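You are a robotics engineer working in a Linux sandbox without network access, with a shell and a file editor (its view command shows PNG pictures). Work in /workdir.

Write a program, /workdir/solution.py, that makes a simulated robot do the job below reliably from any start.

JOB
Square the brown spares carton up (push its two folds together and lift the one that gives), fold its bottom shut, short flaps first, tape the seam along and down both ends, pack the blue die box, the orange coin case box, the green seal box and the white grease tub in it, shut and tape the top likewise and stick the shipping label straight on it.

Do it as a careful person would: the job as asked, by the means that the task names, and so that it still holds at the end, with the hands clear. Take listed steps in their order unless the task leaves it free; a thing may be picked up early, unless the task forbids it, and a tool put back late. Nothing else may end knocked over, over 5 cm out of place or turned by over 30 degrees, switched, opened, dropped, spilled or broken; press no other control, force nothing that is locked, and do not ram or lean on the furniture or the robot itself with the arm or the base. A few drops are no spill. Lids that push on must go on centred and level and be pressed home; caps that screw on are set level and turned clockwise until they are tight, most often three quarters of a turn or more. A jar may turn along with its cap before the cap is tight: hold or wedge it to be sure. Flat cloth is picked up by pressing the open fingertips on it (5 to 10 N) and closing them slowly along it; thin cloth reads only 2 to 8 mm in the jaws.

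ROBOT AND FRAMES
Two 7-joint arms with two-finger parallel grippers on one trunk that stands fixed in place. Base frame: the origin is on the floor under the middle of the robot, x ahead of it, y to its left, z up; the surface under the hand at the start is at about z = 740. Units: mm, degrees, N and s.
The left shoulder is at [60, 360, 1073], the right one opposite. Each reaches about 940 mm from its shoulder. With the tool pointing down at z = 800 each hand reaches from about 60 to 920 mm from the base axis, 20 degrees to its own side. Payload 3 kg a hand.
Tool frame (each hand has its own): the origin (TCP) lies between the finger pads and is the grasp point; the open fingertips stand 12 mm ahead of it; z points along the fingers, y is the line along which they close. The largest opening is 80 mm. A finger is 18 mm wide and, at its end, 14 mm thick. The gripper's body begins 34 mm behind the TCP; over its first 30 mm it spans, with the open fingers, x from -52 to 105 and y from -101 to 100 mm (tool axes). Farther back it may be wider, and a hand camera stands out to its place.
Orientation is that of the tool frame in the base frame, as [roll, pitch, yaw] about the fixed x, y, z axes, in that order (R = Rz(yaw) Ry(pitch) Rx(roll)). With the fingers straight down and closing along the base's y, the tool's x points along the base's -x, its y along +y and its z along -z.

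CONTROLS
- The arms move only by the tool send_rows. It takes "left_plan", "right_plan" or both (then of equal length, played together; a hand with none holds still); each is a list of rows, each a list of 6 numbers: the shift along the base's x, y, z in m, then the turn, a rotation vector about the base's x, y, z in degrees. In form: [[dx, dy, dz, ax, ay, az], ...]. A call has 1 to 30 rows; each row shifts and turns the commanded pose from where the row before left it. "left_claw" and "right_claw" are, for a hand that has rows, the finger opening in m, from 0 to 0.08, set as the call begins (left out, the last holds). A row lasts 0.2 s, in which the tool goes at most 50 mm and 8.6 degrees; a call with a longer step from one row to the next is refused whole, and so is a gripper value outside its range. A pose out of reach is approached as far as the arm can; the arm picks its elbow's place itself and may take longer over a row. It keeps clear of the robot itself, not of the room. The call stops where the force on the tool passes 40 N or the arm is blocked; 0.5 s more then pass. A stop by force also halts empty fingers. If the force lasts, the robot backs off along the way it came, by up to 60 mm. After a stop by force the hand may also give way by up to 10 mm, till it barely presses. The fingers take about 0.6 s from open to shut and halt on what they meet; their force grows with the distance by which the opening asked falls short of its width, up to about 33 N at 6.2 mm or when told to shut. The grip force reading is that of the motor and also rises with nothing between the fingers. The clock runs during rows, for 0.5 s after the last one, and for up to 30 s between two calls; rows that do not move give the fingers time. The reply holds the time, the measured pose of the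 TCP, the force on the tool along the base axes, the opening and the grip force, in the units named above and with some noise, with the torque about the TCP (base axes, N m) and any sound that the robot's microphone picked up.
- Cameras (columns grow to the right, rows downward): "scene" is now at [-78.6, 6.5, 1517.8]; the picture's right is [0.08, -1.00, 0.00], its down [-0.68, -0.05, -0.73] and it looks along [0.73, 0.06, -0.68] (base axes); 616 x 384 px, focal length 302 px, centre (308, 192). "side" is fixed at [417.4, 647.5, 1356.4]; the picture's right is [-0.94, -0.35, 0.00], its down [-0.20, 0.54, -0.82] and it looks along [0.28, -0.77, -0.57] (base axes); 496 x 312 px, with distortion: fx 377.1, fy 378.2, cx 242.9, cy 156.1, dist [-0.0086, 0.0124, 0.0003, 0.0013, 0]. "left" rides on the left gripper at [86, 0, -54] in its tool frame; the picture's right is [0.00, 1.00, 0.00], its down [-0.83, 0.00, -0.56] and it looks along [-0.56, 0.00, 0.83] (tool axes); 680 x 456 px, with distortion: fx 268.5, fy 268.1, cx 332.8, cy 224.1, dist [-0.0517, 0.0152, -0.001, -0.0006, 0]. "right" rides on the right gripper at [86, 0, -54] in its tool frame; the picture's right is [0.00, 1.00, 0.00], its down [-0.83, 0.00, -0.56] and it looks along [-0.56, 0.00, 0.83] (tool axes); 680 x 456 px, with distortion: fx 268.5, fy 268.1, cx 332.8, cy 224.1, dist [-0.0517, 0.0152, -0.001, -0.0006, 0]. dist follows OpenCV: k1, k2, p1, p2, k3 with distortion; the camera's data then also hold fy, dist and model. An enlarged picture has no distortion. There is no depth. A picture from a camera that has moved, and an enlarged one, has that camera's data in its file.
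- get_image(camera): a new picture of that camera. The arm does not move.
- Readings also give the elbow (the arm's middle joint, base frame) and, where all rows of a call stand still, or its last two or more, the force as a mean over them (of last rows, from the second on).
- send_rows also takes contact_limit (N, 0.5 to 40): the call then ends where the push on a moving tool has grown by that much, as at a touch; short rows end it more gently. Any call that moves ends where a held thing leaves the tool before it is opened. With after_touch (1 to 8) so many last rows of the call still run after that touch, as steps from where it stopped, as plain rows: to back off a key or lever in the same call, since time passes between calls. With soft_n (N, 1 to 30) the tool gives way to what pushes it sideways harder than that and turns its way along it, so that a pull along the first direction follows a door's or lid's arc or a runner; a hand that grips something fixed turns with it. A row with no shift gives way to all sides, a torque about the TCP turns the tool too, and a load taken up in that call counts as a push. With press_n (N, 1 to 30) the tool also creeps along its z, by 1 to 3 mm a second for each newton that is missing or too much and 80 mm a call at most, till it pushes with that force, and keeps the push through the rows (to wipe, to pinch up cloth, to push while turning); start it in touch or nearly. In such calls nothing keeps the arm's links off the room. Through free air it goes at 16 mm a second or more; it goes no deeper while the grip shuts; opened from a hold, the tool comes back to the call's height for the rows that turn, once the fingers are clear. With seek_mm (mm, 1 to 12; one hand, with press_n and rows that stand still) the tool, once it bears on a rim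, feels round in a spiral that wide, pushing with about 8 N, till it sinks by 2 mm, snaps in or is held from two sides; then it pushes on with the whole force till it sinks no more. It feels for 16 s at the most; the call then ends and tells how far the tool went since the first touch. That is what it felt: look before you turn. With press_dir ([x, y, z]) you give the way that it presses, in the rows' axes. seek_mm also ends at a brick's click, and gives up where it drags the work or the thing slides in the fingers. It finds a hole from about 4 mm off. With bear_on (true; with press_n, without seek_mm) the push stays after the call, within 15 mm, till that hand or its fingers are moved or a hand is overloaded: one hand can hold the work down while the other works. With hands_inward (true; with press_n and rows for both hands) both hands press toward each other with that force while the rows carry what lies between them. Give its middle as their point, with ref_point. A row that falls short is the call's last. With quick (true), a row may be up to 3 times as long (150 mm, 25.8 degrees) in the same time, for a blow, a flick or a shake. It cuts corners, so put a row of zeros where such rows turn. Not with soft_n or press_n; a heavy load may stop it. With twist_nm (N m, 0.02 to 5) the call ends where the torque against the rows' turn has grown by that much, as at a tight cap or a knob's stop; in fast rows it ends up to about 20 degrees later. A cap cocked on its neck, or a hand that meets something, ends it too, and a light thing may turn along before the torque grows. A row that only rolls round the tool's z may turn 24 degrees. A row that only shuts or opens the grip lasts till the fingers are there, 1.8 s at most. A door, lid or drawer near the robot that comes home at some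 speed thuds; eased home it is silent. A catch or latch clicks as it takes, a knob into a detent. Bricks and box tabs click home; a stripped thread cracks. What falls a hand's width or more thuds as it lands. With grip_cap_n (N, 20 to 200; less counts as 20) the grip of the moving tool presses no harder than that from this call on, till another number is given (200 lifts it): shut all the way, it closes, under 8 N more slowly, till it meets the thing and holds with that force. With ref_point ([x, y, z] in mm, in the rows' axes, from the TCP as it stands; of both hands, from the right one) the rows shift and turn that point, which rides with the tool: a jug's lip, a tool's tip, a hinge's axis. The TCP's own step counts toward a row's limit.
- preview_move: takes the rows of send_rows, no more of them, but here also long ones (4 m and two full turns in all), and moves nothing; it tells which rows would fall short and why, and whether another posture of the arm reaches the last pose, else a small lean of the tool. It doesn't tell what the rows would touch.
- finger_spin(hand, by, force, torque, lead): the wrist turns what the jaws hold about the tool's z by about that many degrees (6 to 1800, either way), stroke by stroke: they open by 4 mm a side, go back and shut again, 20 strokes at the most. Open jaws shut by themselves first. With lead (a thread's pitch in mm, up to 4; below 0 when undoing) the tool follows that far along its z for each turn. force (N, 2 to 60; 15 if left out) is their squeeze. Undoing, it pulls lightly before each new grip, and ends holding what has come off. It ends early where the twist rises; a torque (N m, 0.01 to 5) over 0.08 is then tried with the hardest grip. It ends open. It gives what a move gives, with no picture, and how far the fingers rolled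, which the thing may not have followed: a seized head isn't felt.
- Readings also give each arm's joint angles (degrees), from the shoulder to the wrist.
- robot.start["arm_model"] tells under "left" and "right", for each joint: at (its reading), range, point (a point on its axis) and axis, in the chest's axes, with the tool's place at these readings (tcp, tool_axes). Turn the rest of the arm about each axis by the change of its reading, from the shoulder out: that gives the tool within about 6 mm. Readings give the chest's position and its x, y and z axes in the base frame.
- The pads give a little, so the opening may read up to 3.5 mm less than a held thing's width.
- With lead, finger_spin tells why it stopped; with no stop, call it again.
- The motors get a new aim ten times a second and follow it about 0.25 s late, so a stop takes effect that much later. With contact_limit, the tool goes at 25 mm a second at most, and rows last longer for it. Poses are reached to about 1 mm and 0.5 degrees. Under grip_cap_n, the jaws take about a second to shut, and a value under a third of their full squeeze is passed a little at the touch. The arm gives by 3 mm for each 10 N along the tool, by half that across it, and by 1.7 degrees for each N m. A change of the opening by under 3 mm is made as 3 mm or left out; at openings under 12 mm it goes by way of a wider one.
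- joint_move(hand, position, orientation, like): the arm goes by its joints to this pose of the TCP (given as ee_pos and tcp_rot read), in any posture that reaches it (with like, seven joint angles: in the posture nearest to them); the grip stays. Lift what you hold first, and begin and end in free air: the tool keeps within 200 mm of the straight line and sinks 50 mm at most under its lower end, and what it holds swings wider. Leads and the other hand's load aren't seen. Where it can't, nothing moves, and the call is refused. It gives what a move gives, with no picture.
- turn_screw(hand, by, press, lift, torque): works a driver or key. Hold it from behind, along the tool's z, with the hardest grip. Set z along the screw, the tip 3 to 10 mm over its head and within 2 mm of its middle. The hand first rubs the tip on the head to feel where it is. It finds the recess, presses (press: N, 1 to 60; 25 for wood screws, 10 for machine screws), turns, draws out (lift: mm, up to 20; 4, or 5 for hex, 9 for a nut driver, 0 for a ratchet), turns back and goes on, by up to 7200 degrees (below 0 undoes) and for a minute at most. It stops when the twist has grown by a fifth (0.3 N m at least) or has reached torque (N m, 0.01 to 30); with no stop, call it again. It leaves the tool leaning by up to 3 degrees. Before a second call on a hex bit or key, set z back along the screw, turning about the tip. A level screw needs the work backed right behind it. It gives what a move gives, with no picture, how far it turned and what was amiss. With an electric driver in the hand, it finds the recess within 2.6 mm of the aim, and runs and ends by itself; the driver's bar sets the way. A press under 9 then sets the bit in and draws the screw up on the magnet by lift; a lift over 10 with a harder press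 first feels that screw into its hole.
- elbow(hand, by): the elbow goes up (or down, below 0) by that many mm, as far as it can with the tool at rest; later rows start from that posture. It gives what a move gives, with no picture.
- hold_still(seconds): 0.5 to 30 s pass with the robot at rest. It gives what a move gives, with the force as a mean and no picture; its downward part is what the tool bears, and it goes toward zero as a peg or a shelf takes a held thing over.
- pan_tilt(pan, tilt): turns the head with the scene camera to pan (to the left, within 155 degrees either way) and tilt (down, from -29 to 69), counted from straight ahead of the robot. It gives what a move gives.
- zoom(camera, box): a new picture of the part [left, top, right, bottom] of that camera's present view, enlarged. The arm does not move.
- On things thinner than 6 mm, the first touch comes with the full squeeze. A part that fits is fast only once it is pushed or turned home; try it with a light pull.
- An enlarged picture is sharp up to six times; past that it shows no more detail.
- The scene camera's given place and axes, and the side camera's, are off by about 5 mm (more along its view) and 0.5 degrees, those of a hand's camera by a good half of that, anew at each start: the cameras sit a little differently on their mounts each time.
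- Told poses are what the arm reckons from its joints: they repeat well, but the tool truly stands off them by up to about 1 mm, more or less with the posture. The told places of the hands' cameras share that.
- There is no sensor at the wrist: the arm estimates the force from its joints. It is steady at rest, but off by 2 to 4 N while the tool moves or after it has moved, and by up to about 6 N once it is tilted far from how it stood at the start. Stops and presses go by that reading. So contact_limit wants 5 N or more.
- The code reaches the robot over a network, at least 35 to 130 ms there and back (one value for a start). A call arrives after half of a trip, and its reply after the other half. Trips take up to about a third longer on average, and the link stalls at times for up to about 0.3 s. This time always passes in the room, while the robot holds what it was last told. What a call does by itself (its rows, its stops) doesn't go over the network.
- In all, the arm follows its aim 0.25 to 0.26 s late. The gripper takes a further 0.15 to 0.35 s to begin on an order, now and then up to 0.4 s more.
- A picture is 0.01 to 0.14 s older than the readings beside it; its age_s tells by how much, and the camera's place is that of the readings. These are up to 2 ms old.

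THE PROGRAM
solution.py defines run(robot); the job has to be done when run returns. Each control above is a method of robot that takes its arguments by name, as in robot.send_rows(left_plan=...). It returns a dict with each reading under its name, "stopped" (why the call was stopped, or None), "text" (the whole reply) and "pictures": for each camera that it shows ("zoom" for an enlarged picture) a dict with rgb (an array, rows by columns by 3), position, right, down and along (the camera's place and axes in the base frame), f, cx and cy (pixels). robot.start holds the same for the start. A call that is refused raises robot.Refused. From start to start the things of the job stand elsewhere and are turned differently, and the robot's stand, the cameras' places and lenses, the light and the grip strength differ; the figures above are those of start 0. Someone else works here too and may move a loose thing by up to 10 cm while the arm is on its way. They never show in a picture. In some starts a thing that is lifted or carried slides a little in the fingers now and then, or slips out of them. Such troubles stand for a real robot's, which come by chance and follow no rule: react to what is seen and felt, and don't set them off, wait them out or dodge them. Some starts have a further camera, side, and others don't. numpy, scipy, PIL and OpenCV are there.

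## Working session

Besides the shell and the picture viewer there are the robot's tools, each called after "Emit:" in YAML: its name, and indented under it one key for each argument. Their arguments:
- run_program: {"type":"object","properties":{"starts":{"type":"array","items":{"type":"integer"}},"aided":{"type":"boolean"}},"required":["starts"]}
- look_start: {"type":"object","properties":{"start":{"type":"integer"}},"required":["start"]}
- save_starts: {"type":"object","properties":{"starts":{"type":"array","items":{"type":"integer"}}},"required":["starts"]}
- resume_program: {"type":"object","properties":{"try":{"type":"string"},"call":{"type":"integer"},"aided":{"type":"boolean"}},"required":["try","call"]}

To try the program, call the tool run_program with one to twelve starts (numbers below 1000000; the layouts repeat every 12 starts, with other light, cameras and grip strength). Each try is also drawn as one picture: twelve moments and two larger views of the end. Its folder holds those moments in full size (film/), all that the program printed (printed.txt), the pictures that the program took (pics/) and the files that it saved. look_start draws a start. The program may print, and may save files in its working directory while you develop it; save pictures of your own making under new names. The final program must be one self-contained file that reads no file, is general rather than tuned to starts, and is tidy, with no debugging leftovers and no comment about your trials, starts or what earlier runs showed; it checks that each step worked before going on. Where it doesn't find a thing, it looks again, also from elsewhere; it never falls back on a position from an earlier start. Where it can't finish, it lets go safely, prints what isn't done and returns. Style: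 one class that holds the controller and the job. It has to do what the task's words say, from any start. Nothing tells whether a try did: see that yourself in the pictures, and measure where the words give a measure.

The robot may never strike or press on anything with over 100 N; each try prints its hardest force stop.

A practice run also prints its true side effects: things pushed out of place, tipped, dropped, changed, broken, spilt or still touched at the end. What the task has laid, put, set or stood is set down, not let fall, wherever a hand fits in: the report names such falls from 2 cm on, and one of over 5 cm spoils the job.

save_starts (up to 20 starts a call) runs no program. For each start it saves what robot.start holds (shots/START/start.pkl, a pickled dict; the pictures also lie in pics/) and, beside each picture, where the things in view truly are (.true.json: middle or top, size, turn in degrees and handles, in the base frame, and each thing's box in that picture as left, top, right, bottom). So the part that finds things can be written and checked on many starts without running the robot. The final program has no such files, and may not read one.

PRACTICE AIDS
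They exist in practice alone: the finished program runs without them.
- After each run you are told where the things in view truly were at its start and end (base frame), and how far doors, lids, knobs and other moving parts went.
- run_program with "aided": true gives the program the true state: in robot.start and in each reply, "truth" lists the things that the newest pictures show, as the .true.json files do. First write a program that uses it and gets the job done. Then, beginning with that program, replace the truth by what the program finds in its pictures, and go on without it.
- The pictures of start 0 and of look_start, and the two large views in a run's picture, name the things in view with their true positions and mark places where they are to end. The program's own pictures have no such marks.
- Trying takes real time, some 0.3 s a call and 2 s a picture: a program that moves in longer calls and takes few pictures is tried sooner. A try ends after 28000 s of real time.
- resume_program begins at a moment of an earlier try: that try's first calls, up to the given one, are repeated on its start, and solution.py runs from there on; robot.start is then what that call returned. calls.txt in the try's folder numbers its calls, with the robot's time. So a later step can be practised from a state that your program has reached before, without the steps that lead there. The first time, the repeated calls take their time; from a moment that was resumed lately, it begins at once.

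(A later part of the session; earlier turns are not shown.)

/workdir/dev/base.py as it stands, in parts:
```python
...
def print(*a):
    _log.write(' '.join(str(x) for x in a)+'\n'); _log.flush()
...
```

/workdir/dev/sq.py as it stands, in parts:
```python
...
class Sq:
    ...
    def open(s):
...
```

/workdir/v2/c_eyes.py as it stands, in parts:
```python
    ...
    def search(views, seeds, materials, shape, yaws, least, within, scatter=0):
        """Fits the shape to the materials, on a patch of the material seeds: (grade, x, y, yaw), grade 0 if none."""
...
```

```bash
cd /workdir/runs; awk '/listen far end/{c=9} c-->0' 087_start57/log.txt | head -10 | cut -c1-150; python3 - <<'E'
import glob,re
n=0;miss=0;F=[];Z=[]
for f in sorted(glob.glob('/workdir/runs/08[3-7]*/log.txt')):
    L=open(f).read().split('\n')
    for i,l in enumerate(L):
        if 'listen far half' in l:
            k=max(j for j in range(i) if 'listen far end' in L[j]); seg=L[k:i]; n+=1
            st=[s for s in seg if '!!' in s]
            if not st: miss+=1; print(f,[s[:70] for s in seg[-7:]])
            if ' 3 True' not in l: print(f,l)
            for s in seg:
                m=re.search(r'touch_down l.*F\[\s*(-?\d+)\s+(-?\d+)\s+(-?\d+)',s)
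                if 'touch_down l' in s: F.append(int(m.group(3)) if m else 0)
print(n,miss,sorted(F))
E
```

```text
  listen far end 2 True
#135 292s roll r[ 795 -150 1121] F[-2  0 -4] w22 
#136 294s roll r[ 795 -150 1113] w22 rip
#137 295s touch_down l[568 -92 933] e[ 0.6 -0.5  4.6] F[ 0 -2  9] w50 
#138 297s roll r[ 790 -148 1113] w22 
#139 298s roll r[ 790 -148 1113] e[0.4 0.2 2.5] w22 
#140 303s roll r[ 684 -121 1113] e[0.4 0.  2.4] w22 rip, rip, rip
  listen far half 3 True
#141 307s hold_beside_ l[598  91 976] w49 
  listen far end 2 True
/workdir/runs/083_start45/log.txt ['  listen far end 2 True', '#134 284s roll r[ 789 -151 1120] F[ 1  0 -5] w22 ', '#135 286s roll r[ 789 -151 1112] w22 rip', '#136 287s touch_down l[561 -92 934] e[-0.8 -1.2  5.3] F[-4  0 12] w50 ', '#137 289s roll r[ 783 -148 1112] w22 ', '#138 291s roll r[ 783 -148 1112] F[ 1 -1  4] w22 ', '#139 296s roll r[ 677 -121 1112] e[-0.6  0.1  2. ] F[ 2 -1  4] w22 rip']
/workdir/runs/083_start45/log.txt ['#286 642s roll r[ 781 -136 1047] F[ 0  0 -4] w22 ', '#287 644s roll r[ 781 -135 1037] w22 rip', '#288 645s touch_down l[551 -90 860] e[-0.4 -1.9  5.2] F[-2 -1  9] w50 ', '#289 647s roll r[ 775 -135 1038] w22 ', '#290 648s roll r[ 775 -135 1037] e[-0.  -0.8  2.7] w22 ', '#291 649s roll r[ 775 -135 1037] e[ 0.1 -0.8  3.8] F[ 3 -1  4] w22 ', '#292 654s roll r[ 669 -112 1037] e[1.2 0.2 3.7] F[ 2 -1  7] w22 rip, r']
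/workdir/runs/083_start45/log.txt ['  listen far end 2 True', '#347 787s roll r[ 783 -135 1047] F[ 1  0 -6] w22 ', '#348 789s roll r[ 782 -134 1039] F[ 0 -1 -4] w22 rip', '#349 790s touch_down l[552 -93 859] e[ 0.4 -0.5  5.1] F[-1  3 10] w50 ', '#350 792s roll r[ 776 -134 1039] w22 ', '#351 794s roll r[ 776 -134 1039] e[ 0.  -0.8  2.1] w22 ', '#352 798s roll r[ 668 -113 1039] F[ 2 -2  4] w22 rip, rip, rip']
/workdir/runs/083_start45/log.txt ['  listen far end 2 True', '#406 927s roll r[ 784 -136 1047] F[ 2 -2 -4] w22 ', '#407 929s roll r[ 784 -136 1038] w22 rip', '#408 930s touch_down l[553 -95 860] e[ 0.1 -0.9  5.2] F[0 1 8] w50 ', '#409 932s roll r[ 777 -136 1038] w22 ', '#410 934s roll r[ 777 -136 1038] e[-0.1 -0.7  2.4] w22 ', '#411 938s roll r[ 669 -116 1038] e[-1.  -1.3  2.5] w22 rip, rip, rip']
/workdir/runs/083_start45/log.txt ['  listen far end 2 True', '#465 1067s roll r[ 785 -135 1047] F[ 1 -1 -5] w22 ', '#466 1069s roll r[ 785 -135 1039] w22 rip', '#467 1070s touch_down l[553 -95 859] e[-0.4 -0.5  5.1] F[-2 -1 11] w50', '#468 1072s roll r[ 778 -135 1039] w22 ', '#469 1074s roll r[ 778 -135 1039] w22 ', '#470 1078s roll r[ 670 -116 1039] w22 rip, rip, rip']
/workdir/runs/083_start46/log.txt ['#169 392s roll r[ 789 -158 1121] F[ 2  0 -4] w22 ', '#170 395s roll r[ 789 -158 1115] w22 rip', '#171 396s touch_down l[564 -90 934] e[ 0.7 -0.8  5.4] F[-1  1 11] w50 ', '#172 398s roll r[ 783 -153 1115] w22 ', '#173 399s roll r[ 782 -154 1115] e[-0.1 -0.2  2.6] w22 ', '#174 401s roll r[ 782 -154 1115] e[-0.1  0.2  3.3] F[4 0 5] w22 ', '#175 405s roll r[ 678 -124 1114] e[ 0.4 -1.5  3.1] F[ 4 -1  7] w22 rip']
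/workdir/runs/083_start46/log.txt ['  listen far end 0 True', '#229 540s roll r[ 792 -160 1122] F[ 3 -1 -5] w22 ', '#230 543s roll r[ 792 -160 1113] w22 rip', '#231 544s touch_down l[569 -90 934] e[ 0.5 -0.6  5.5] F[-2  3 11] w50 ', '#232 546s roll r[ 787 -157 1114] w22 ', '#233 547s roll r[ 787 -157 1113] w22 ', '#234 552s roll r[ 682 -125 1113] w22 rip, rip, rip']
/workdir/runs/083_start46/log.txt ['#384 922s roll r[ 780 -142 1046] F[ 2  0 -4] w22 ', '#385 925s roll r[ 780 -142 1039] w22 rip', '#386 926s touch_down l[553 -85 860] e[ 0.3 -2.4  5.3] F[ 2 -1  9] w50 ', '#387 928s roll r[ 774 -139 1040] w22 ', '#388 929s roll r[ 774 -139 1039] e[0.1 0.5 2.8] F[ 4 -1  5] w22 ', '#389 930s roll r[ 774 -139 1039] e[0.4 0.6 3.6] F[ 4 -1  7] w22 ', '#390 935s roll r[ 667 -113 1039] e[-0.5 -0.9  3.4] F[ 4 -1  8] w22 rip']
/workdir/runs/083_start47/log.txt ['#134 286s roll r[ 794 -153 1122] F[-1  1 -4] w22 ', '#135 289s roll r[ 794 -153 1113] w22 rip', '#136 290s touch_down l[569 -91 933] e[ 0.5 -1.5  5. ] F[ 0  1 10] w50 ', '#137 291s roll r[ 789 -150 1114] w22 ', '#138 293s roll r[ 789 -150 1114] e[0.2 0.4 2.9] F[ 1 -1  5] w22 ', '#139 294s roll r[ 789 -150 1114] e[0.2 0.4 3.5] F[ 1 -2  7] w22 ', '#140 299s roll r[ 683 -121 1113] e[-0.   0.3  3.3] F[1 1 8] w22 rip, r']
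/workdir/runs/083_start47/log.txt ['  listen far end 2 True', '#442 931s roll r[ 777 -131 1047] w22 ', '#443 934s roll r[ 777 -131 1038] w22 rip', '#444 934s touch_down l[547 -89 859] e[ 1.1 -0.6  4.7] F[ 0  3 10] w50 ', '#445 936s roll r[ 770 -131 1038] w22 ', '#446 938s roll r[ 770 -131 1038] w22 ', '#447 942s roll r[ 663 -110 1038] F[1 0 5] w22 rip, rip, rip']
/workdir/runs/083_start48/log.txt ['  listen far end 1 True', '#134 282s roll r[ 794 -150 1121] w22 rip', '#135 284s roll r[ 794 -151 1115] w22 rip', '#136 285s touch_down l[567 -92 933] e[-0.3 -1.3  4.9] F[-1 -2  9] w50 ', '#137 287s roll r[ 789 -148 1115] F[4 3 3] w22 ', '#138 289s roll r[ 789 -148 1115] F[4 2 6] w22 ', '#139 293s roll r[ 682 -122 1115] F[5 1 7] w22 rip, rip, rip']
/workdir/runs/083_start48/log.txt ['#300 664s roll r[ 778 -140 1043] F[4 3 0] w22 rip', '#301 664s touch_down l[550 -85 861] F[-3  0  6] w50 ', '#302 666s roll r[ 773 -137 1043] w22 ', '#303 668s roll r[ 773 -137 1042] e[0.6 0.7 2.2] F[4 3 5] w22 ', '#304 669s roll r[ 773 -137 1042] e[0.6 0.6 2.7] F[4 3 7] w22 ', '#305 670s roll r[ 773 -137 1042] e[0.6 0.6 3.3] F[4 3 6] w22 ', '#306 675s roll r[ 666 -113 1041] e[ 0.6 -0.4  3.3] F[6 2 8] w22 rip, r']
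/workdir/runs/083_start49/log.txt ['  listen far end 2 True', '#152 342s roll r[ 837 -149 1121] F[-1  6 -4] w22 ', '#153 345s roll r[ 836 -150 1112] F[-1  7  1] w22 rip', '#154 346s touch_down l[610 -90 932] e[-0.5 -0.6  4.1] F[-3  2  5] w50 ', '#155 348s roll r[ 831 -148 1112] F[-1  8  0] w22 ', '#156 349s roll r[ 831 -148 1112] F[-1  8  4] w22 ', '#157 354s roll r[ 725 -119 1112] F[0 6 6] w22 rip, rip, rip']
/workdir/runs/083_start49/log.txt ['  listen far end 2 True', '#305 707s roll r[ 824 -141 1046] F[-2  6 -4] w22 ', '#306 709s roll r[ 824 -142 1040] F[-1  7 -2] w22 rip', '#307 710s touch_down l[597 -85 858] e[ 1.  -0.1  4.2] F[-1  1  6] w50 ', '#308 712s roll r[ 818 -139 1040] F[-3  7  0] w22 ', '#309 713s roll r[ 818 -139 1040] e[-0.  0.  2.] F[-2  7  4] w22 ', '#310 718s roll r[ 712 -113 1040] F[0 6 6] w22 rip, rip, rip']
/workdir/runs/083_start50/log.txt ['  listen far end 1 True', '#135 302s roll r[ 786 -152 1122] F[ 5 -1 -3] w22 ', '#136 304s roll r[ 785 -152 1112] F[ 5  0 -1] w22 rip', '#137 305s touch_down l[560 -90 934] e[ 0.3 -0.5  5.3] F[-1 -2 10] w50 ', '#138 307s roll r[ 780 -150 1113] F[4 2 2] w22 ', '#139 309s roll r[ 780 -150 1112] F[5 1 5] w22 ', '#140 314s roll r[ 674 -122 1113] F[8 1 6] w22 rip, rip, rip']
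/workdir/runs/083_start50/log.txt ['#287 673s roll r[ 783 -133 1048] F[ 6  3 -2] w22 ', '#288 676s roll r[ 783 -133 1039] F[6 3 2] w22 rip', '#289 677s touch_down l[552 -90 860] e[ 0.2 -1.1  5.3] F[ 1 -2 11] w50 ', '#290 679s roll r[ 777 -133 1039] F[7 2 0] w22 ', '#291 680s roll r[ 777 -133 1039] e[0.3 0.  2.4] F[7 2 4] w22 ', '#292 682s roll r[ 777 -133 1039] e[0.5 0.1 3.2] F[8 2 6] w22 ', '#293 686s roll r[ 671 -112 1039] e[ 1.4 -0.8  3. ] F[6 1 8] w22 rip, r']
/workdir/runs/083_start51/log.txt ['  listen far end 2 True', '#157 324s roll r[ 784 -149 1121] F[ 0  0 -6] w22 ', '#158 326s roll r[ 783 -149 1117] F[ 0 -1 -5] w22 rip', '#159 327s touch_down l[557 -90 934] F[-2  0  5] w50 ', '#160 329s roll r[ 777 -146 1117] w22 ', '#161 330s roll r[ 777 -146 1116] e[-0.2  0.6  2.2] w22 ', '#162 335s roll r[ 671 -118 1116] w22 rip, rip, rip']
/workdir/runs/083_start52/log.txt ['  listen far end 2 True', '#227 544s roll r[ 786 -154 1121] F[ 1 -4 -1] w22 ', '#228 546s roll r[ 786 -154 1113] w22 rip', '#229 547s touch_down l[561 -89 933] e[ 0.8 -1.   4.6] F[-1 -1  7] w50 ', '#230 549s roll r[ 779 -151 1114] F[ 1 -4  2] w22 ', '#231 551s roll r[ 779 -151 1114] F[ 1 -5  6] w22 ', '#232 555s roll r[ 675 -120 1113] F[ 2 -4  7] w22 rip, rip, rip']
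/workdir/runs/083_start52/log.txt ['  listen far end 1 True', '#379 902s roll r[ 778 -137 1047] w22 ', '#380 905s roll r[ 778 -136 1037] w22 rip', '#381 906s touch_down l[548 -85 859] e[-1.3  0.1  4.8] F[-7  3 12] w50 ', '#382 907s roll r[ 771 -136 1037] F[ 1 -4  3] w22 ', '#383 909s roll r[ 771 -136 1037] F[ 1 -4  6] w22 ', '#384 913s roll r[ 665 -112 1037] F[ 2 -4  6] w22 rip, rip, rip']
/workdir/runs/083_start53/log.txt ['  listen far end 1 True', '#133 294s roll r[ 794 -153 1120] w22 ', '#134 297s roll r[ 794 -153 1111] w22 rip', '#135 298s touch_down l[568 -89 933] e[-0.2 -0.8  4.6] F[-1  0  9] w50 ', '#136 300s roll r[ 788 -152 1111] w22 ', '#137 301s roll r[ 787 -152 1111] e[-0.7 -0.3  2.3] F[3 0 7] w22 ', '#138 306s roll r[ 681 -124 1111] e[-1.1 -1.1  2.6] F[1 0 8] w22 rip, r']
/workdir/runs/083_start53/log.txt ['#303 687s roll r[ 783 -142 1047] w22 ', '#304 689s roll r[ 783 -142 1040] w22 rip', '#305 690s touch_down l[557 -86 859] e[ 1.7 -0.4  4.6] F[ 5 -1 10] w49 ', '#306 692s roll r[ 777 -141 1040] w22 ', '#307 694s roll r[ 777 -141 1040] e[0.1 0.3 2.6] F[ 2 -2  6] w22 ', '#308 695s roll r[ 777 -141 1040] e[ 0.3 -0.1  3.3] F[ 2 -2  8] w22 ', '#309 700s roll r[ 671 -114 1041] e[0.2 1.  3.8] F[ 2 -1  9] w22 rip, r']
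/workdir/runs/083_start54/log.txt ['  listen far end 2 True', '#169 362s roll r[ 791 -149 1121] F[ 2  6 -5] w22 ', '#170 365s roll r[ 791 -148 1112] F[ 1  5 -2] w22 rip', '#171 366s touch_down l[564 -92 933] e[-0.3 -1.1  4.5] F[-4  1  8] w50 ', '#172 368s roll r[ 785 -148 1112] F[ 2  4 -1] w22 ', '#173 369s roll r[ 785 -147 1112] e[-0.2 -0.1  2.4] F[3 4 4] w22 ', '#174 374s roll r[ 679 -121 1112] e[-0.2 -0.6  2.6] F[4 5 6] w22 rip, r']
/workdir/runs/083_start54/log.txt ['#321 730s roll r[ 781 -135 1047] F[ 3  5 -5] w22 ', '#322 733s roll r[ 780 -135 1038] F[ 2  4 -1] w22 rip', '#323 734s touch_down l[551 -86 859] e[-0.9 -2.2  4.6] F[-1 -2  8] w50 ', '#324 736s roll r[ 776 -134 1038] F[ 4  5 -3] w22 ', '#325 737s roll r[ 776 -134 1038] e[ 0.7 -0.2  2.7] F[4 5 2] w22 ', '#326 739s roll r[ 776 -134 1038] e[ 0.7 -0.1  3.5] F[4 4 4] w22 ', '#327 744s roll r[ 669 -110 1037] e[0.8 0.3 3.2] F[4 5 7] w22 rip, rip,']
/workdir/runs/083_start55/log.txt ['#142 312s roll r[ 790 -154 1119] e[-0.2  0.6 -2.6] F[-1 -3 -5] w22 ', '#143 314s roll r[ 790 -155 1116] F[-2 -2 -4] w22 rip', '#144 315s touch_down l[566 -88 933] e[-0.  -0.6  5.1] F[-3 -1  9] w50 ', '#145 317s roll r[ 785 -150 1115] w22 ', '#146 318s roll r[ 785 -151 1116] e[-0.3  0.1  2.6] w22 ', '#147 320s roll r[ 784 -152 1115] e[-0.4 -0.1  3.4] F[ 0 -2  4] w22 ', '#148 324s roll r[ 680 -122 1116] e[ 0.3 -1.9  3.7] F[ 0 -4  6] w22 rip']
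/workdir/runs/083_start55/log.txt ['  listen far end 0 True', '#190 427s roll r[ 790 -155 1121] F[-1 -2 -6] w22 ', '#191 430s roll r[ 790 -156 1113] w22 rip', '#192 430s touch_down l[646 -44 935] w80 ', '#193 432s roll r[ 785 -152 1113] w22 ', '#194 434s roll r[ 785 -152 1113] e[-0.1 -0.5  2.4] w22 ', '#195 439s roll r[ 680 -122 1113] e[ 0.2 -1.6  2.2] w22 rip, rip, rip']
/workdir/runs/083_start55/log.txt ['  listen far end 0 True', '#237 540s roll r[ 790 -155 1122] F[ 0 -2 -6] w22 ', '#238 543s roll r[ 791 -155 1111] w22 rip', '#239 544s touch_down l[646 -44 935] w80 ', '#240 546s roll r[ 785 -152 1112] w22 ', '#241 547s roll r[ 785 -153 1112] e[ 0.1 -0.1  2.7] F[ 0 -3  4] w22 ', '#242 552s roll r[ 680 -122 1112] e[-0.1 -0.9  2.8] w22 rip, rip, rip']
/workdir/runs/083_start55/log.txt ['  listen far end 1 True', '#284 652s roll r[ 790 -155 1122] F[ 0 -2 -5] w22 ', '#285 655s roll r[ 790 -155 1112] w22 rip', '#286 656s touch_down l[648 -43 934] w80 ', '#287 658s roll r[ 784 -151 1113] w22 ', '#288 659s roll r[ 784 -152 1112] e[-0.2  0.2  2.5] w22 ', '#289 664s roll r[ 680 -122 1113] e[ 0.2 -1.   2.6] w22 rip, rip, rip']
/workdir/runs/083_start55/log.txt ['  listen far end 1 True', '#449 1057s roll r[ 780 -145 1045] e[-0.2 -0.3 -2.7] F[-2 -2 -5] w22 ', '#450 1058s roll r[ 780 -144 1043] F[-2 -2 -4] w22 rip', '#451 1059s touch_down l[554 -80 859] e[0.2 0.2 5. ] F[-2  4 10] w50 ', '#452 1061s roll r[ 774 -140 1043] w22 ', '#453 1062s roll r[ 774 -141 1043] e[-0.5 -0.7  2.3] w22 ', '#454 1067s roll r[ 670 -113 1043] e[ 1.  -1.6  2.4] w22 rip, rip, rip']
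/workdir/runs/083_start56/log.txt ['  listen far end 1 True', '#149 330s roll r[ 789 -153 1121] F[ 1  0 -8] w22 ', '#150 331s roll r[ 789 -153 1116] F[ 2  1 -4] w22 rip', '#151 333s touch_down l[563 -90 933] e[-0.2 -1.3  5.1] F[-2 -2  6] w50 ', '#152 335s roll r[ 783 -150 1116] F[ 2  0 -5] w22 ', '#153 336s roll r[ 783 -150 1116] e[-0.3 -0.1  2.3] w22 ', '#154 341s roll r[ 679 -120 1116] e[1.3 0.7 2.4] w22 rip, rip, rip']
/workdir/runs/083_start56/log.txt ['#333 745s roll r[ 779 -140 1046] F[  3   0 -10] w22 ', '#334 747s roll r[ 779 -141 1042] F[ 3 -1 -6] w22 rip', '#335 748s touch_down l[552 -86 860] w50 ', '#336 750s roll r[ 772 -138 1042] F[ 2 -1 -4] w22 ', '#337 752s roll r[ 772 -138 1042] w22 ', '#338 753s roll r[ 772 -139 1041] w22 ', '#339 758s roll r[ 666 -112 1041] F[ 5 -1 -2] w22 rip, rip, rip']
/workdir/runs/084_start55/log.txt ['  listen far end 1 True', '#139 304s roll r[ 791 -155 1120] F[-1 -2 -5] w22 ', '#140 306s roll r[ 791 -155 1114] w22 rip', '#141 307s touch_down l[565 -88 933] e[-0.6 -1.4  5. ] F[-3  2 12] w49 ', '#142 309s roll r[ 785 -152 1114] w22 ', '#143 310s roll r[ 785 -152 1114] w22 ', '#144 315s roll r[ 680 -122 1114] w22 rip, rip, rip']
/workdir/runs/086_start55/log.txt ['#138 296s roll r[ 790 -156 1122] F[-2 -2 -6] w22 ', '#139 298s roll r[ 790 -156 1113] F[-3 -3 -4] w22 rip', '#140 299s touch_down l[565 -88 934] e[-0.3 -0.7  5.2] F[-3  1 10] w50 ', '#141 301s roll r[ 784 -152 1113] w22 ', '#142 303s roll r[ 784 -152 1112] e[-1.  -0.3  2.4] w22 ', '#143 304s roll r[ 784 -152 1112] e[-0.9  0.   3.1] F[-1 -3  4] w22 ', '#144 309s roll r[ 680 -123 1112] e[ 0.5 -1.2  3.2] F[ 0 -4  5] w22 rip']
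/workdir/runs/086_start55/log.txt ['#204 457s roll r[ 794 -149 1122] F[-2 -2 -6] w22 ', '#205 459s roll r[ 794 -149 1113] w22 rip', '#206 460s touch_down l[570 -83 933] e[ 0.6 -0.3  5.1] F[2 2 9] w50 ', '#207 462s roll r[ 789 -146 1114] w22 ', '#208 464s roll r[ 788 -146 1114] e[-0.2  0.1  2.7] w22 ', '#209 465s roll r[ 788 -146 1114] e[-0.3  0.2  3.4] F[ 0 -2  4] w22 ', '#210 470s roll r[ 684 -116 1113] e[ 0.5 -0.1  3.3] F[ 1 -2  4] w22 rip']
/workdir/runs/086_start55/log.txt ['  listen far end 2 True', '#269 612s roll r[ 797 -147 1121] F[ 0 -2 -5] w22 ', '#270 615s roll r[ 797 -147 1114] F[ 0 -2 -4] w22 rip', '#271 616s touch_down l[571 -84 933] e[-0.6 -1.   5.1] F[-2  0 10] w50 ', '#272 618s roll r[ 792 -144 1114] w22 ', '#273 619s roll r[ 792 -144 1114] e[-0.2  0.3  2.5] w22 ', '#274 624s roll r[ 686 -116 1114] e[-0.7 -0.5  2.5] F[ 0 -2  4] w22 rip']
/workdir/runs/086_start55/log.txt ['  listen far end 1 True', '#334 771s roll r[ 798 -151 1121] F[-2 -2 -5] w22 ', '#335 773s roll r[ 798 -151 1115] w22 rip', '#336 774s touch_down l[574 -84 933] e[ 0.3 -0.7  5.1] F[-2  2  9] w50 ', '#337 776s roll r[ 793 -146 1115] w22 ', '#338 777s roll r[ 792 -146 1115] e[-0.7  0.2  2.4] w22 ', '#339 782s roll r[ 688 -116 1115] e[-0.2 -0.1  2.4] w22 rip, rip, rip']
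/workdir/runs/087_start57/log.txt ['  listen far end 2 True', '#135 292s roll r[ 795 -150 1121] F[-2  0 -4] w22 ', '#136 294s roll r[ 795 -150 1113] w22 rip', '#137 295s touch_down l[568 -92 933] e[ 0.6 -0.5  4.6] F[ 0 -2  9] w50 ', '#138 297s roll r[ 790 -148 1113] w22 ', '#139 298s roll r[ 790 -148 1113] e[0.4 0.2 2.5] w22 ', '#140 303s roll r[ 684 -121 1113] e[0.4 0.  2.4] w22 rip, rip, rip']
/workdir/runs/087_start57/log.txt ['  listen far end 2 True', '#294 669s roll r[ 786 -140 1047] F[-2  3 -4] w22 ', '#295 672s roll r[ 786 -139 1038] w22 rip', '#296 673s touch_down l[560 -82 859] e[1.  1.2 4.4] F[-1  4 10] w50 ', '#297 675s roll r[ 780 -139 1038] w22 ', '#298 676s roll r[ 780 -139 1038] w22 ', '#299 681s roll r[ 674 -113 1038] w22 rip, rip, rip']
/workdir/runs/087_start58/log.txt ['  listen far end 2 True', '#170 380s roll r[ 790 -157 1121] w22 ', '#171 382s roll r[ 789 -157 1112] w22 rip', '#172 383s touch_down l[565 -90 933] e[-0.1 -1.2  4.7] F[1 0 7] w50 ', '#173 385s roll r[ 784 -154 1113] w22 ', '#174 386s roll r[ 784 -154 1113] e[0.5 0.5 2.6] F[-1  0  7] w22 ', '#175 391s roll r[ 680 -124 1112] F[-1  0  7] w22 rip, rip, rip']
/workdir/runs/087_start58/log.txt ['#327 753s roll r[ 782 -145 1047] w22 ', '#328 755s roll r[ 781 -145 1038] w22 rip', '#329 756s touch_down l[554 -83 859] e[-0.6 -0.7  4.6] F[-2  3  8] w50 ', '#330 758s roll r[ 775 -145 1038] w22 ', '#331 759s roll r[ 775 -145 1038] e[ 0.  -0.5  2.5] F[0 0 7] w22 ', '#332 760s roll r[ 775 -144 1038] e[ 0.1 -0.4  3.2] F[ 0 -1  9] w22 ', '#333 765s roll r[ 668 -116 1038] e[-0.8 -1.   2.8] F[ 1  0 10] w22 rip']
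/workdir/runs/087_start59/log.txt ['  listen far end 1 True', '#170 399s roll r[ 793 -152 1121] w22 ', '#171 401s roll r[ 793 -152 1116] F[1 4 0] w22 rip', '#172 402s touch_down l[565 -91 933] e[-0.9 -1.   4.6] F[-3  0  8] w50 ', '#173 404s roll r[ 787 -150 1116] w22 ', '#174 405s roll r[ 787 -149 1116] e[0.1 0.3 2.5] F[2 2 4] w22 ', '#175 410s roll r[ 681 -121 1116] e[-0.4  0.4  2.9] F[1 4 8] w22 rip, r']
/workdir/runs/087_start59/log.txt ['  listen far end 2 True', '#327 780s roll r[ 778 -142 1047] F[ 0  4 -3] w22 ', '#328 782s roll r[ 779 -142 1040] w22 rip', '#329 783s touch_down l[549 -89 859] e[-1.  -1.1  4.7] F[-4 -1  8] w50 ', '#330 785s roll r[ 772 -141 1040] F[ 1  4 -1] w22 ', '#331 786s roll r[ 772 -141 1040] e[-0.1 -0.7  2.4] w22 ', '#332 791s roll r[ 666 -115 1040] e[0.3 0.4 2.7] F[2 4 6] w22 rip, rip,']
/workdir/runs/087_start60/log.txt ['  listen far end 2 True', '#136 290s roll r[ 793 -146 1121] F[ 2 -2 -4] w22 ', '#137 292s roll r[ 793 -147 1112] w22 rip', '#138 293s touch_down l[565 -92 934] e[-0.3 -1.4  5.3] F[-2  1  8] w50 ', '#139 295s roll r[ 787 -144 1112] w22 ', '#140 297s roll r[ 787 -144 1112] w22 ', '#141 301s roll r[ 681 -117 1112] w22 rip, rip, rip']
/workdir/runs/087_start60/log.txt ['#294 668s roll r[ 780 -136 1046] F[ 1 -1 -5] w22 ', '#295 671s roll r[ 780 -136 1038] w22 rip', '#296 672s touch_down l[551 -87 860] e[-0.8 -1.8  5.2] F[-4  0  8] w50 ', '#297 674s roll r[ 774 -135 1038] w22 ', '#298 675s roll r[ 774 -135 1038] e[-0.2  0.2  2.4] w22 ', '#299 676s roll r[ 774 -134 1038] e[-0.1  0.4  3.5] F[ 2 -2  5] w22 ', '#300 681s roll r[ 669 -111 1038] e[ 0.9 -0.1  3.4] F[ 3 -2  6] w22 rip']
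/workdir/runs/087_start61/log.txt ['  listen far end 2 True', '#182 408s roll r[ 835 -149 1121] F[-2 -3 -8] w22 ', '#183 411s roll r[ 836 -150 1111] F[-3 -1 -6] w22 rip', '#184 412s touch_down l[608 -89 933] e[-0.4 -1.1  4.9] F[-6 -2  7] w50 ', '#185 414s roll r[ 829 -146 1111] F[-1 -2 -4] w22 ', '#186 415s roll r[ 829 -146 1111] w22 ', '#187 420s roll r[ 723 -118 1111] w22 rip, rip, rip']
/workdir/runs/087_start61/log.txt ['#341 790s roll r[ 826 -133 1047] F[-1 -3 -9] w22 ', '#342 792s roll r[ 826 -133 1036] F[ 0 -3 -4] w22 rip', '#343 793s touch_down l[596 -90 859] e[-0.1 -1.1  4.8] F[-2 -1  7] w50 ', '#344 795s roll r[ 820 -132 1037] F[-2 -2 -4] w22 ', '#345 797s roll r[ 820 -133 1037] e[-0.1 -0.6  3. ] w22 ', '#346 798s roll r[ 820 -133 1037] e[ 0.1 -0.6  4.2] w22 ', '#347 803s roll r[ 712 -111 1037] e[-0.3  0.2  4.3] F[ 0 -2  5] w22 rip']
/workdir/runs/087_start62/log.txt ['  listen far end 1 True', '#140 294s roll r[ 786 -150 1121] F[ 0 -2 -4] w22 ', '#141 297s roll r[ 786 -151 1110] w22 rip', '#142 298s touch_down l[561 -88 933] e[ 0.5 -0.9  4.8] F[0 1 8] w50 ', '#143 300s roll r[ 780 -148 1110] w22 ', '#144 301s roll r[ 780 -148 1110] e[-0.4  0.4  2. ] w22 ', '#145 306s roll r[ 676 -118 1110] e[1.  0.5 2.1] w22 rip, rip, rip']
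/workdir/runs/087_start62/log.txt ['  listen far end 2 True', '#298 664s roll r[ 778 -138 1047] F[ 1 -3 -5] w22 ', '#299 666s roll r[ 778 -137 1038] F[-1 -2 -5] w22 rip', '#300 668s touch_down l[550 -83 859] e[ 0.3 -0.5  4.7] F[-2  5  9] w50 ', '#301 669s roll r[ 772 -137 1039] w22 ', '#302 671s roll r[ 772 -137 1038] e[0.2 0.1 2.2] w22 ', '#303 675s roll r[ 666 -110 1038] e[-0.1  0.3  2.3] w22 rip, rip, rip']
/workdir/runs/087_start63/log.txt ['#137 299s roll r[ 792 -150 1121] F[-3  0 -6] w22 ', '#138 302s roll r[ 792 -150 1112] w22 rip', '#139 303s touch_down l[566 -90 933] e[-0.4 -1.3  4.7] F[-3  1 10] w50 ', '#140 305s roll r[ 786 -150 1112] w22 ', '#141 306s roll r[ 786 -150 1112] e[-0.4 -0.3  2.9] w22 ', '#142 308s roll r[ 786 -150 1112] e[-0.4 -0.3  3.6] F[-1  0  4] w22 ', '#143 312s roll r[ 680 -121 1112] e[-0.3 -0.7  3.3] F[0 2 7] w22 rip, r']
/workdir/runs/087_start63/log.txt ['  listen far end 2 True', '#335 749s roll r[ 779 -136 1047] F[-4  0 -7] w22 ', '#336 751s roll r[ 779 -136 1038] w22 rip', '#337 752s touch_down l[549 -88 859] e[-0.9 -1.6  4.6] F[-1  1 10] w50 ', '#338 754s roll r[ 773 -136 1038] w22 ', '#339 756s roll r[ 773 -136 1038] e[-0.6 -0.2  2.1] w22 ', '#340 760s roll r[ 667 -114 1038] w22 rip, rip, rip']
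/workdir/runs/087_start64/log.txt ['  listen far end 2 True', '#191 438s roll r[ 793 -150 1120] F[-4 -2 -6] w22 ', '#192 440s roll r[ 794 -150 1114] w22 rip', '#193 441s touch_down l[567 -92 933] e[ 0.9 -0.7  5.1] F[ 0 -2  8] w50 ', '#194 443s roll r[ 788 -149 1114] w22 ', '#195 444s roll r[ 788 -149 1114] w22 ', '#196 449s roll r[ 681 -123 1113] F[-1  0  5] w22 rip, rip, rip']
/workdir/runs/087_start64/log.txt ['  listen far end 2 True', '#348 808s roll r[ 785 -139 1047] F[-4 -2 -6] w22 ', '#349 810s roll r[ 785 -138 1040] w22 rip', '#350 811s touch_down l[556 -83 859] e[-0.4 -0.1  5. ] F[-2  3  9] w50 ', '#351 813s roll r[ 779 -138 1040] w22 ', '#352 814s roll r[ 779 -138 1040] w22 ', '#353 819s roll r[ 673 -111 1040] F[-3 -1  5] w22 rip, rip, rip']
/workdir/runs/087_start65/log.txt ['#172 364s roll r[ 790 -152 1121] F[-3  1 -7] w22 ', '#173 366s roll r[ 790 -152 1115] F[-4  1 -5] w22 rip', '#174 368s touch_down l[564 -91 933] e[ 0.4 -0.5  4.4] F[0 1 9] w50 ', '#175 370s roll r[ 784 -149 1115] w22 ', '#176 371s roll r[ 784 -149 1115] e[-0.2  0.4  2.5] w22 ', '#177 372s roll r[ 784 -149 1115] e[-0.2  0.4  3.2] w22 ', '#178 377s roll r[ 678 -121 1115] e[0.1 0.3 3.3] F[-2  1  5] w22 rip, r']
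/workdir/runs/087_start65/log.txt ['  listen far end 2 True', '#330 739s roll r[ 783 -135 1047] F[-3  0 -8] w22 ', '#331 742s roll r[ 783 -135 1039] F[-4  1 -5] w22 rip', '#332 743s touch_down l[556 -83 859] e[ 1.3 -1.2  4.4] F[ 1  0 12] w50 ', '#333 745s roll r[ 777 -134 1039] w22 ', '#334 746s roll r[ 777 -134 1039] e[-0.2  0.3  2.2] w22 ', '#335 751s roll r[ 672 -108 1039] e[0.9 0.9 2.3] w22 rip, rip, rip']
/workdir/runs/087_start66/log.txt ['  listen far end 2 True', '#161 343s roll r[ 794 -150 1121] w22 ', '#162 345s roll r[ 794 -150 1114] F[-3 -1  4] w22 rip', '#163 346s touch_down l[566 -92 935] e[ 0.  -1.4  6.5] F[ 2  0 13] w50 ', '#164 348s roll r[ 786 -149 1114] w22 ', '#165 349s roll r[ 786 -149 1114] e[-0.7 -0.7  2.7] F[-2  0  8] w22 ', '#166 354s roll r[ 680 -122 1114] e[-0.7 -0.9  3.1] F[ 0  0 12] w22 rip']
/workdir/runs/087_start66/log.txt ['  listen far end 2 True', '#318 719s roll r[ 784 -142 1047] w22 ', '#319 722s roll r[ 784 -142 1039] F[-1 -2  4] w22 rip', '#320 723s touch_down l[554 -89 860] e[-0.9 -0.4  6.1] F[-3  4 15] w50 ', '#321 725s roll r[ 777 -141 1039] w22 ', '#322 726s roll r[ 777 -141 1039] e[-0.6 -0.1  2.4] F[ 0 -2  8] w22 ', '#323 731s roll r[ 671 -116 1039] e[-0.3  0.1  2.5] F[ 0 -2 13] w22 rip']
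/workdir/runs/087_start67/log.txt ['  listen far end 2 True', '#148 309s roll r[ 786 -152 1120] F[ 2  1 -5] w22 ', '#149 311s roll r[ 786 -152 1112] w22 rip', '#150 312s touch_down l[560 -90 933] e[ 0.5 -0.9  4.6] F[ 1 -2 11] w50 ', '#151 314s roll r[ 780 -151 1112] w22 ', '#152 316s roll r[ 780 -151 1112] e[0.1 0.  2.4] w22 ', '#153 320s roll r[ 674 -123 1112] e[-0.8 -0.7  2.3] F[3 1 5] w22 rip, r']
/workdir/runs/087_start67/log.txt ['  listen far end 2 True', '#305 682s roll r[ 777 -138 1047] F[ 2  1 -4] w22 ', '#306 684s roll r[ 778 -138 1039] w22 rip', '#307 685s touch_down l[551 -82 859] e[0.9 1.  4.5] F[ 0  2 11] w50 ', '#308 687s roll r[ 771 -137 1039] w22 ', '#309 689s roll r[ 771 -137 1039] e[-0.6  0.7  2.2] F[2 2 4] w22 ', '#310 693s roll r[ 665 -113 1039] e[-0.1 -1.   2. ] F[4 2 5] w22 rip, r']
/workdir/runs/087_start68/log.txt ['#151 320s roll r[ 788 -148 1121] F[ 0 -1 -9] w22 ', '#152 322s roll r[ 788 -147 1113] F[-1  0 -6] w22 rip', '#153 324s touch_down l[559 -91 932] e[-0.  -1.2  3.9] F[1 1 6] w50 ', '#154 326s roll r[ 781 -145 1113] F[ 0  1 -5] w22 ', '#155 327s roll r[ 781 -145 1113] e[0.2 0.5 2.4] w22 ', '#156 328s roll r[ 781 -145 1113] e[0.2 0.6 3.4] w22 ', '#157 333s roll r[ 674 -119 1112] e[-0.2 -0.2  3.1] w22 rip, rip, rip']
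/workdir/runs/087_start68/log.txt ['  listen far end 2 True', '#309 691s roll r[ 776 -134 1047] F[-1  0 -8] w22 ', '#310 694s roll r[ 776 -134 1038] F[-2  0 -7] w22 rip', '#311 694s touch_down l[547 -86 858] e[ 0.2 -1.1  3.6] F[ 0 -1  5] w50 ', '#312 696s roll r[ 771 -134 1038] F[ 0  0 -4] w22 ', '#313 698s roll r[ 771 -134 1038] e[ 0.5 -0.6  2.1] w22 ', '#314 702s roll r[ 664 -109 1038] w22 rip, rip, rip']
59 59 [0, 0, 0, 0, 5, 5, 5, 6, 6, 6, 6, 7, 7, 7, 7, 8, 8, 8, 8, 8, 8, 8, 8, 8, 8, 9, 9, 9, 9, 9, 9, 9, 9, 9, 9, 9, 10, 10, 10, 10, 10, 10, 10, 10, 10, 10, 10, 11, 11, 11, 11, 11, 11, 12, 12, 12, 12, 13, 15]
```

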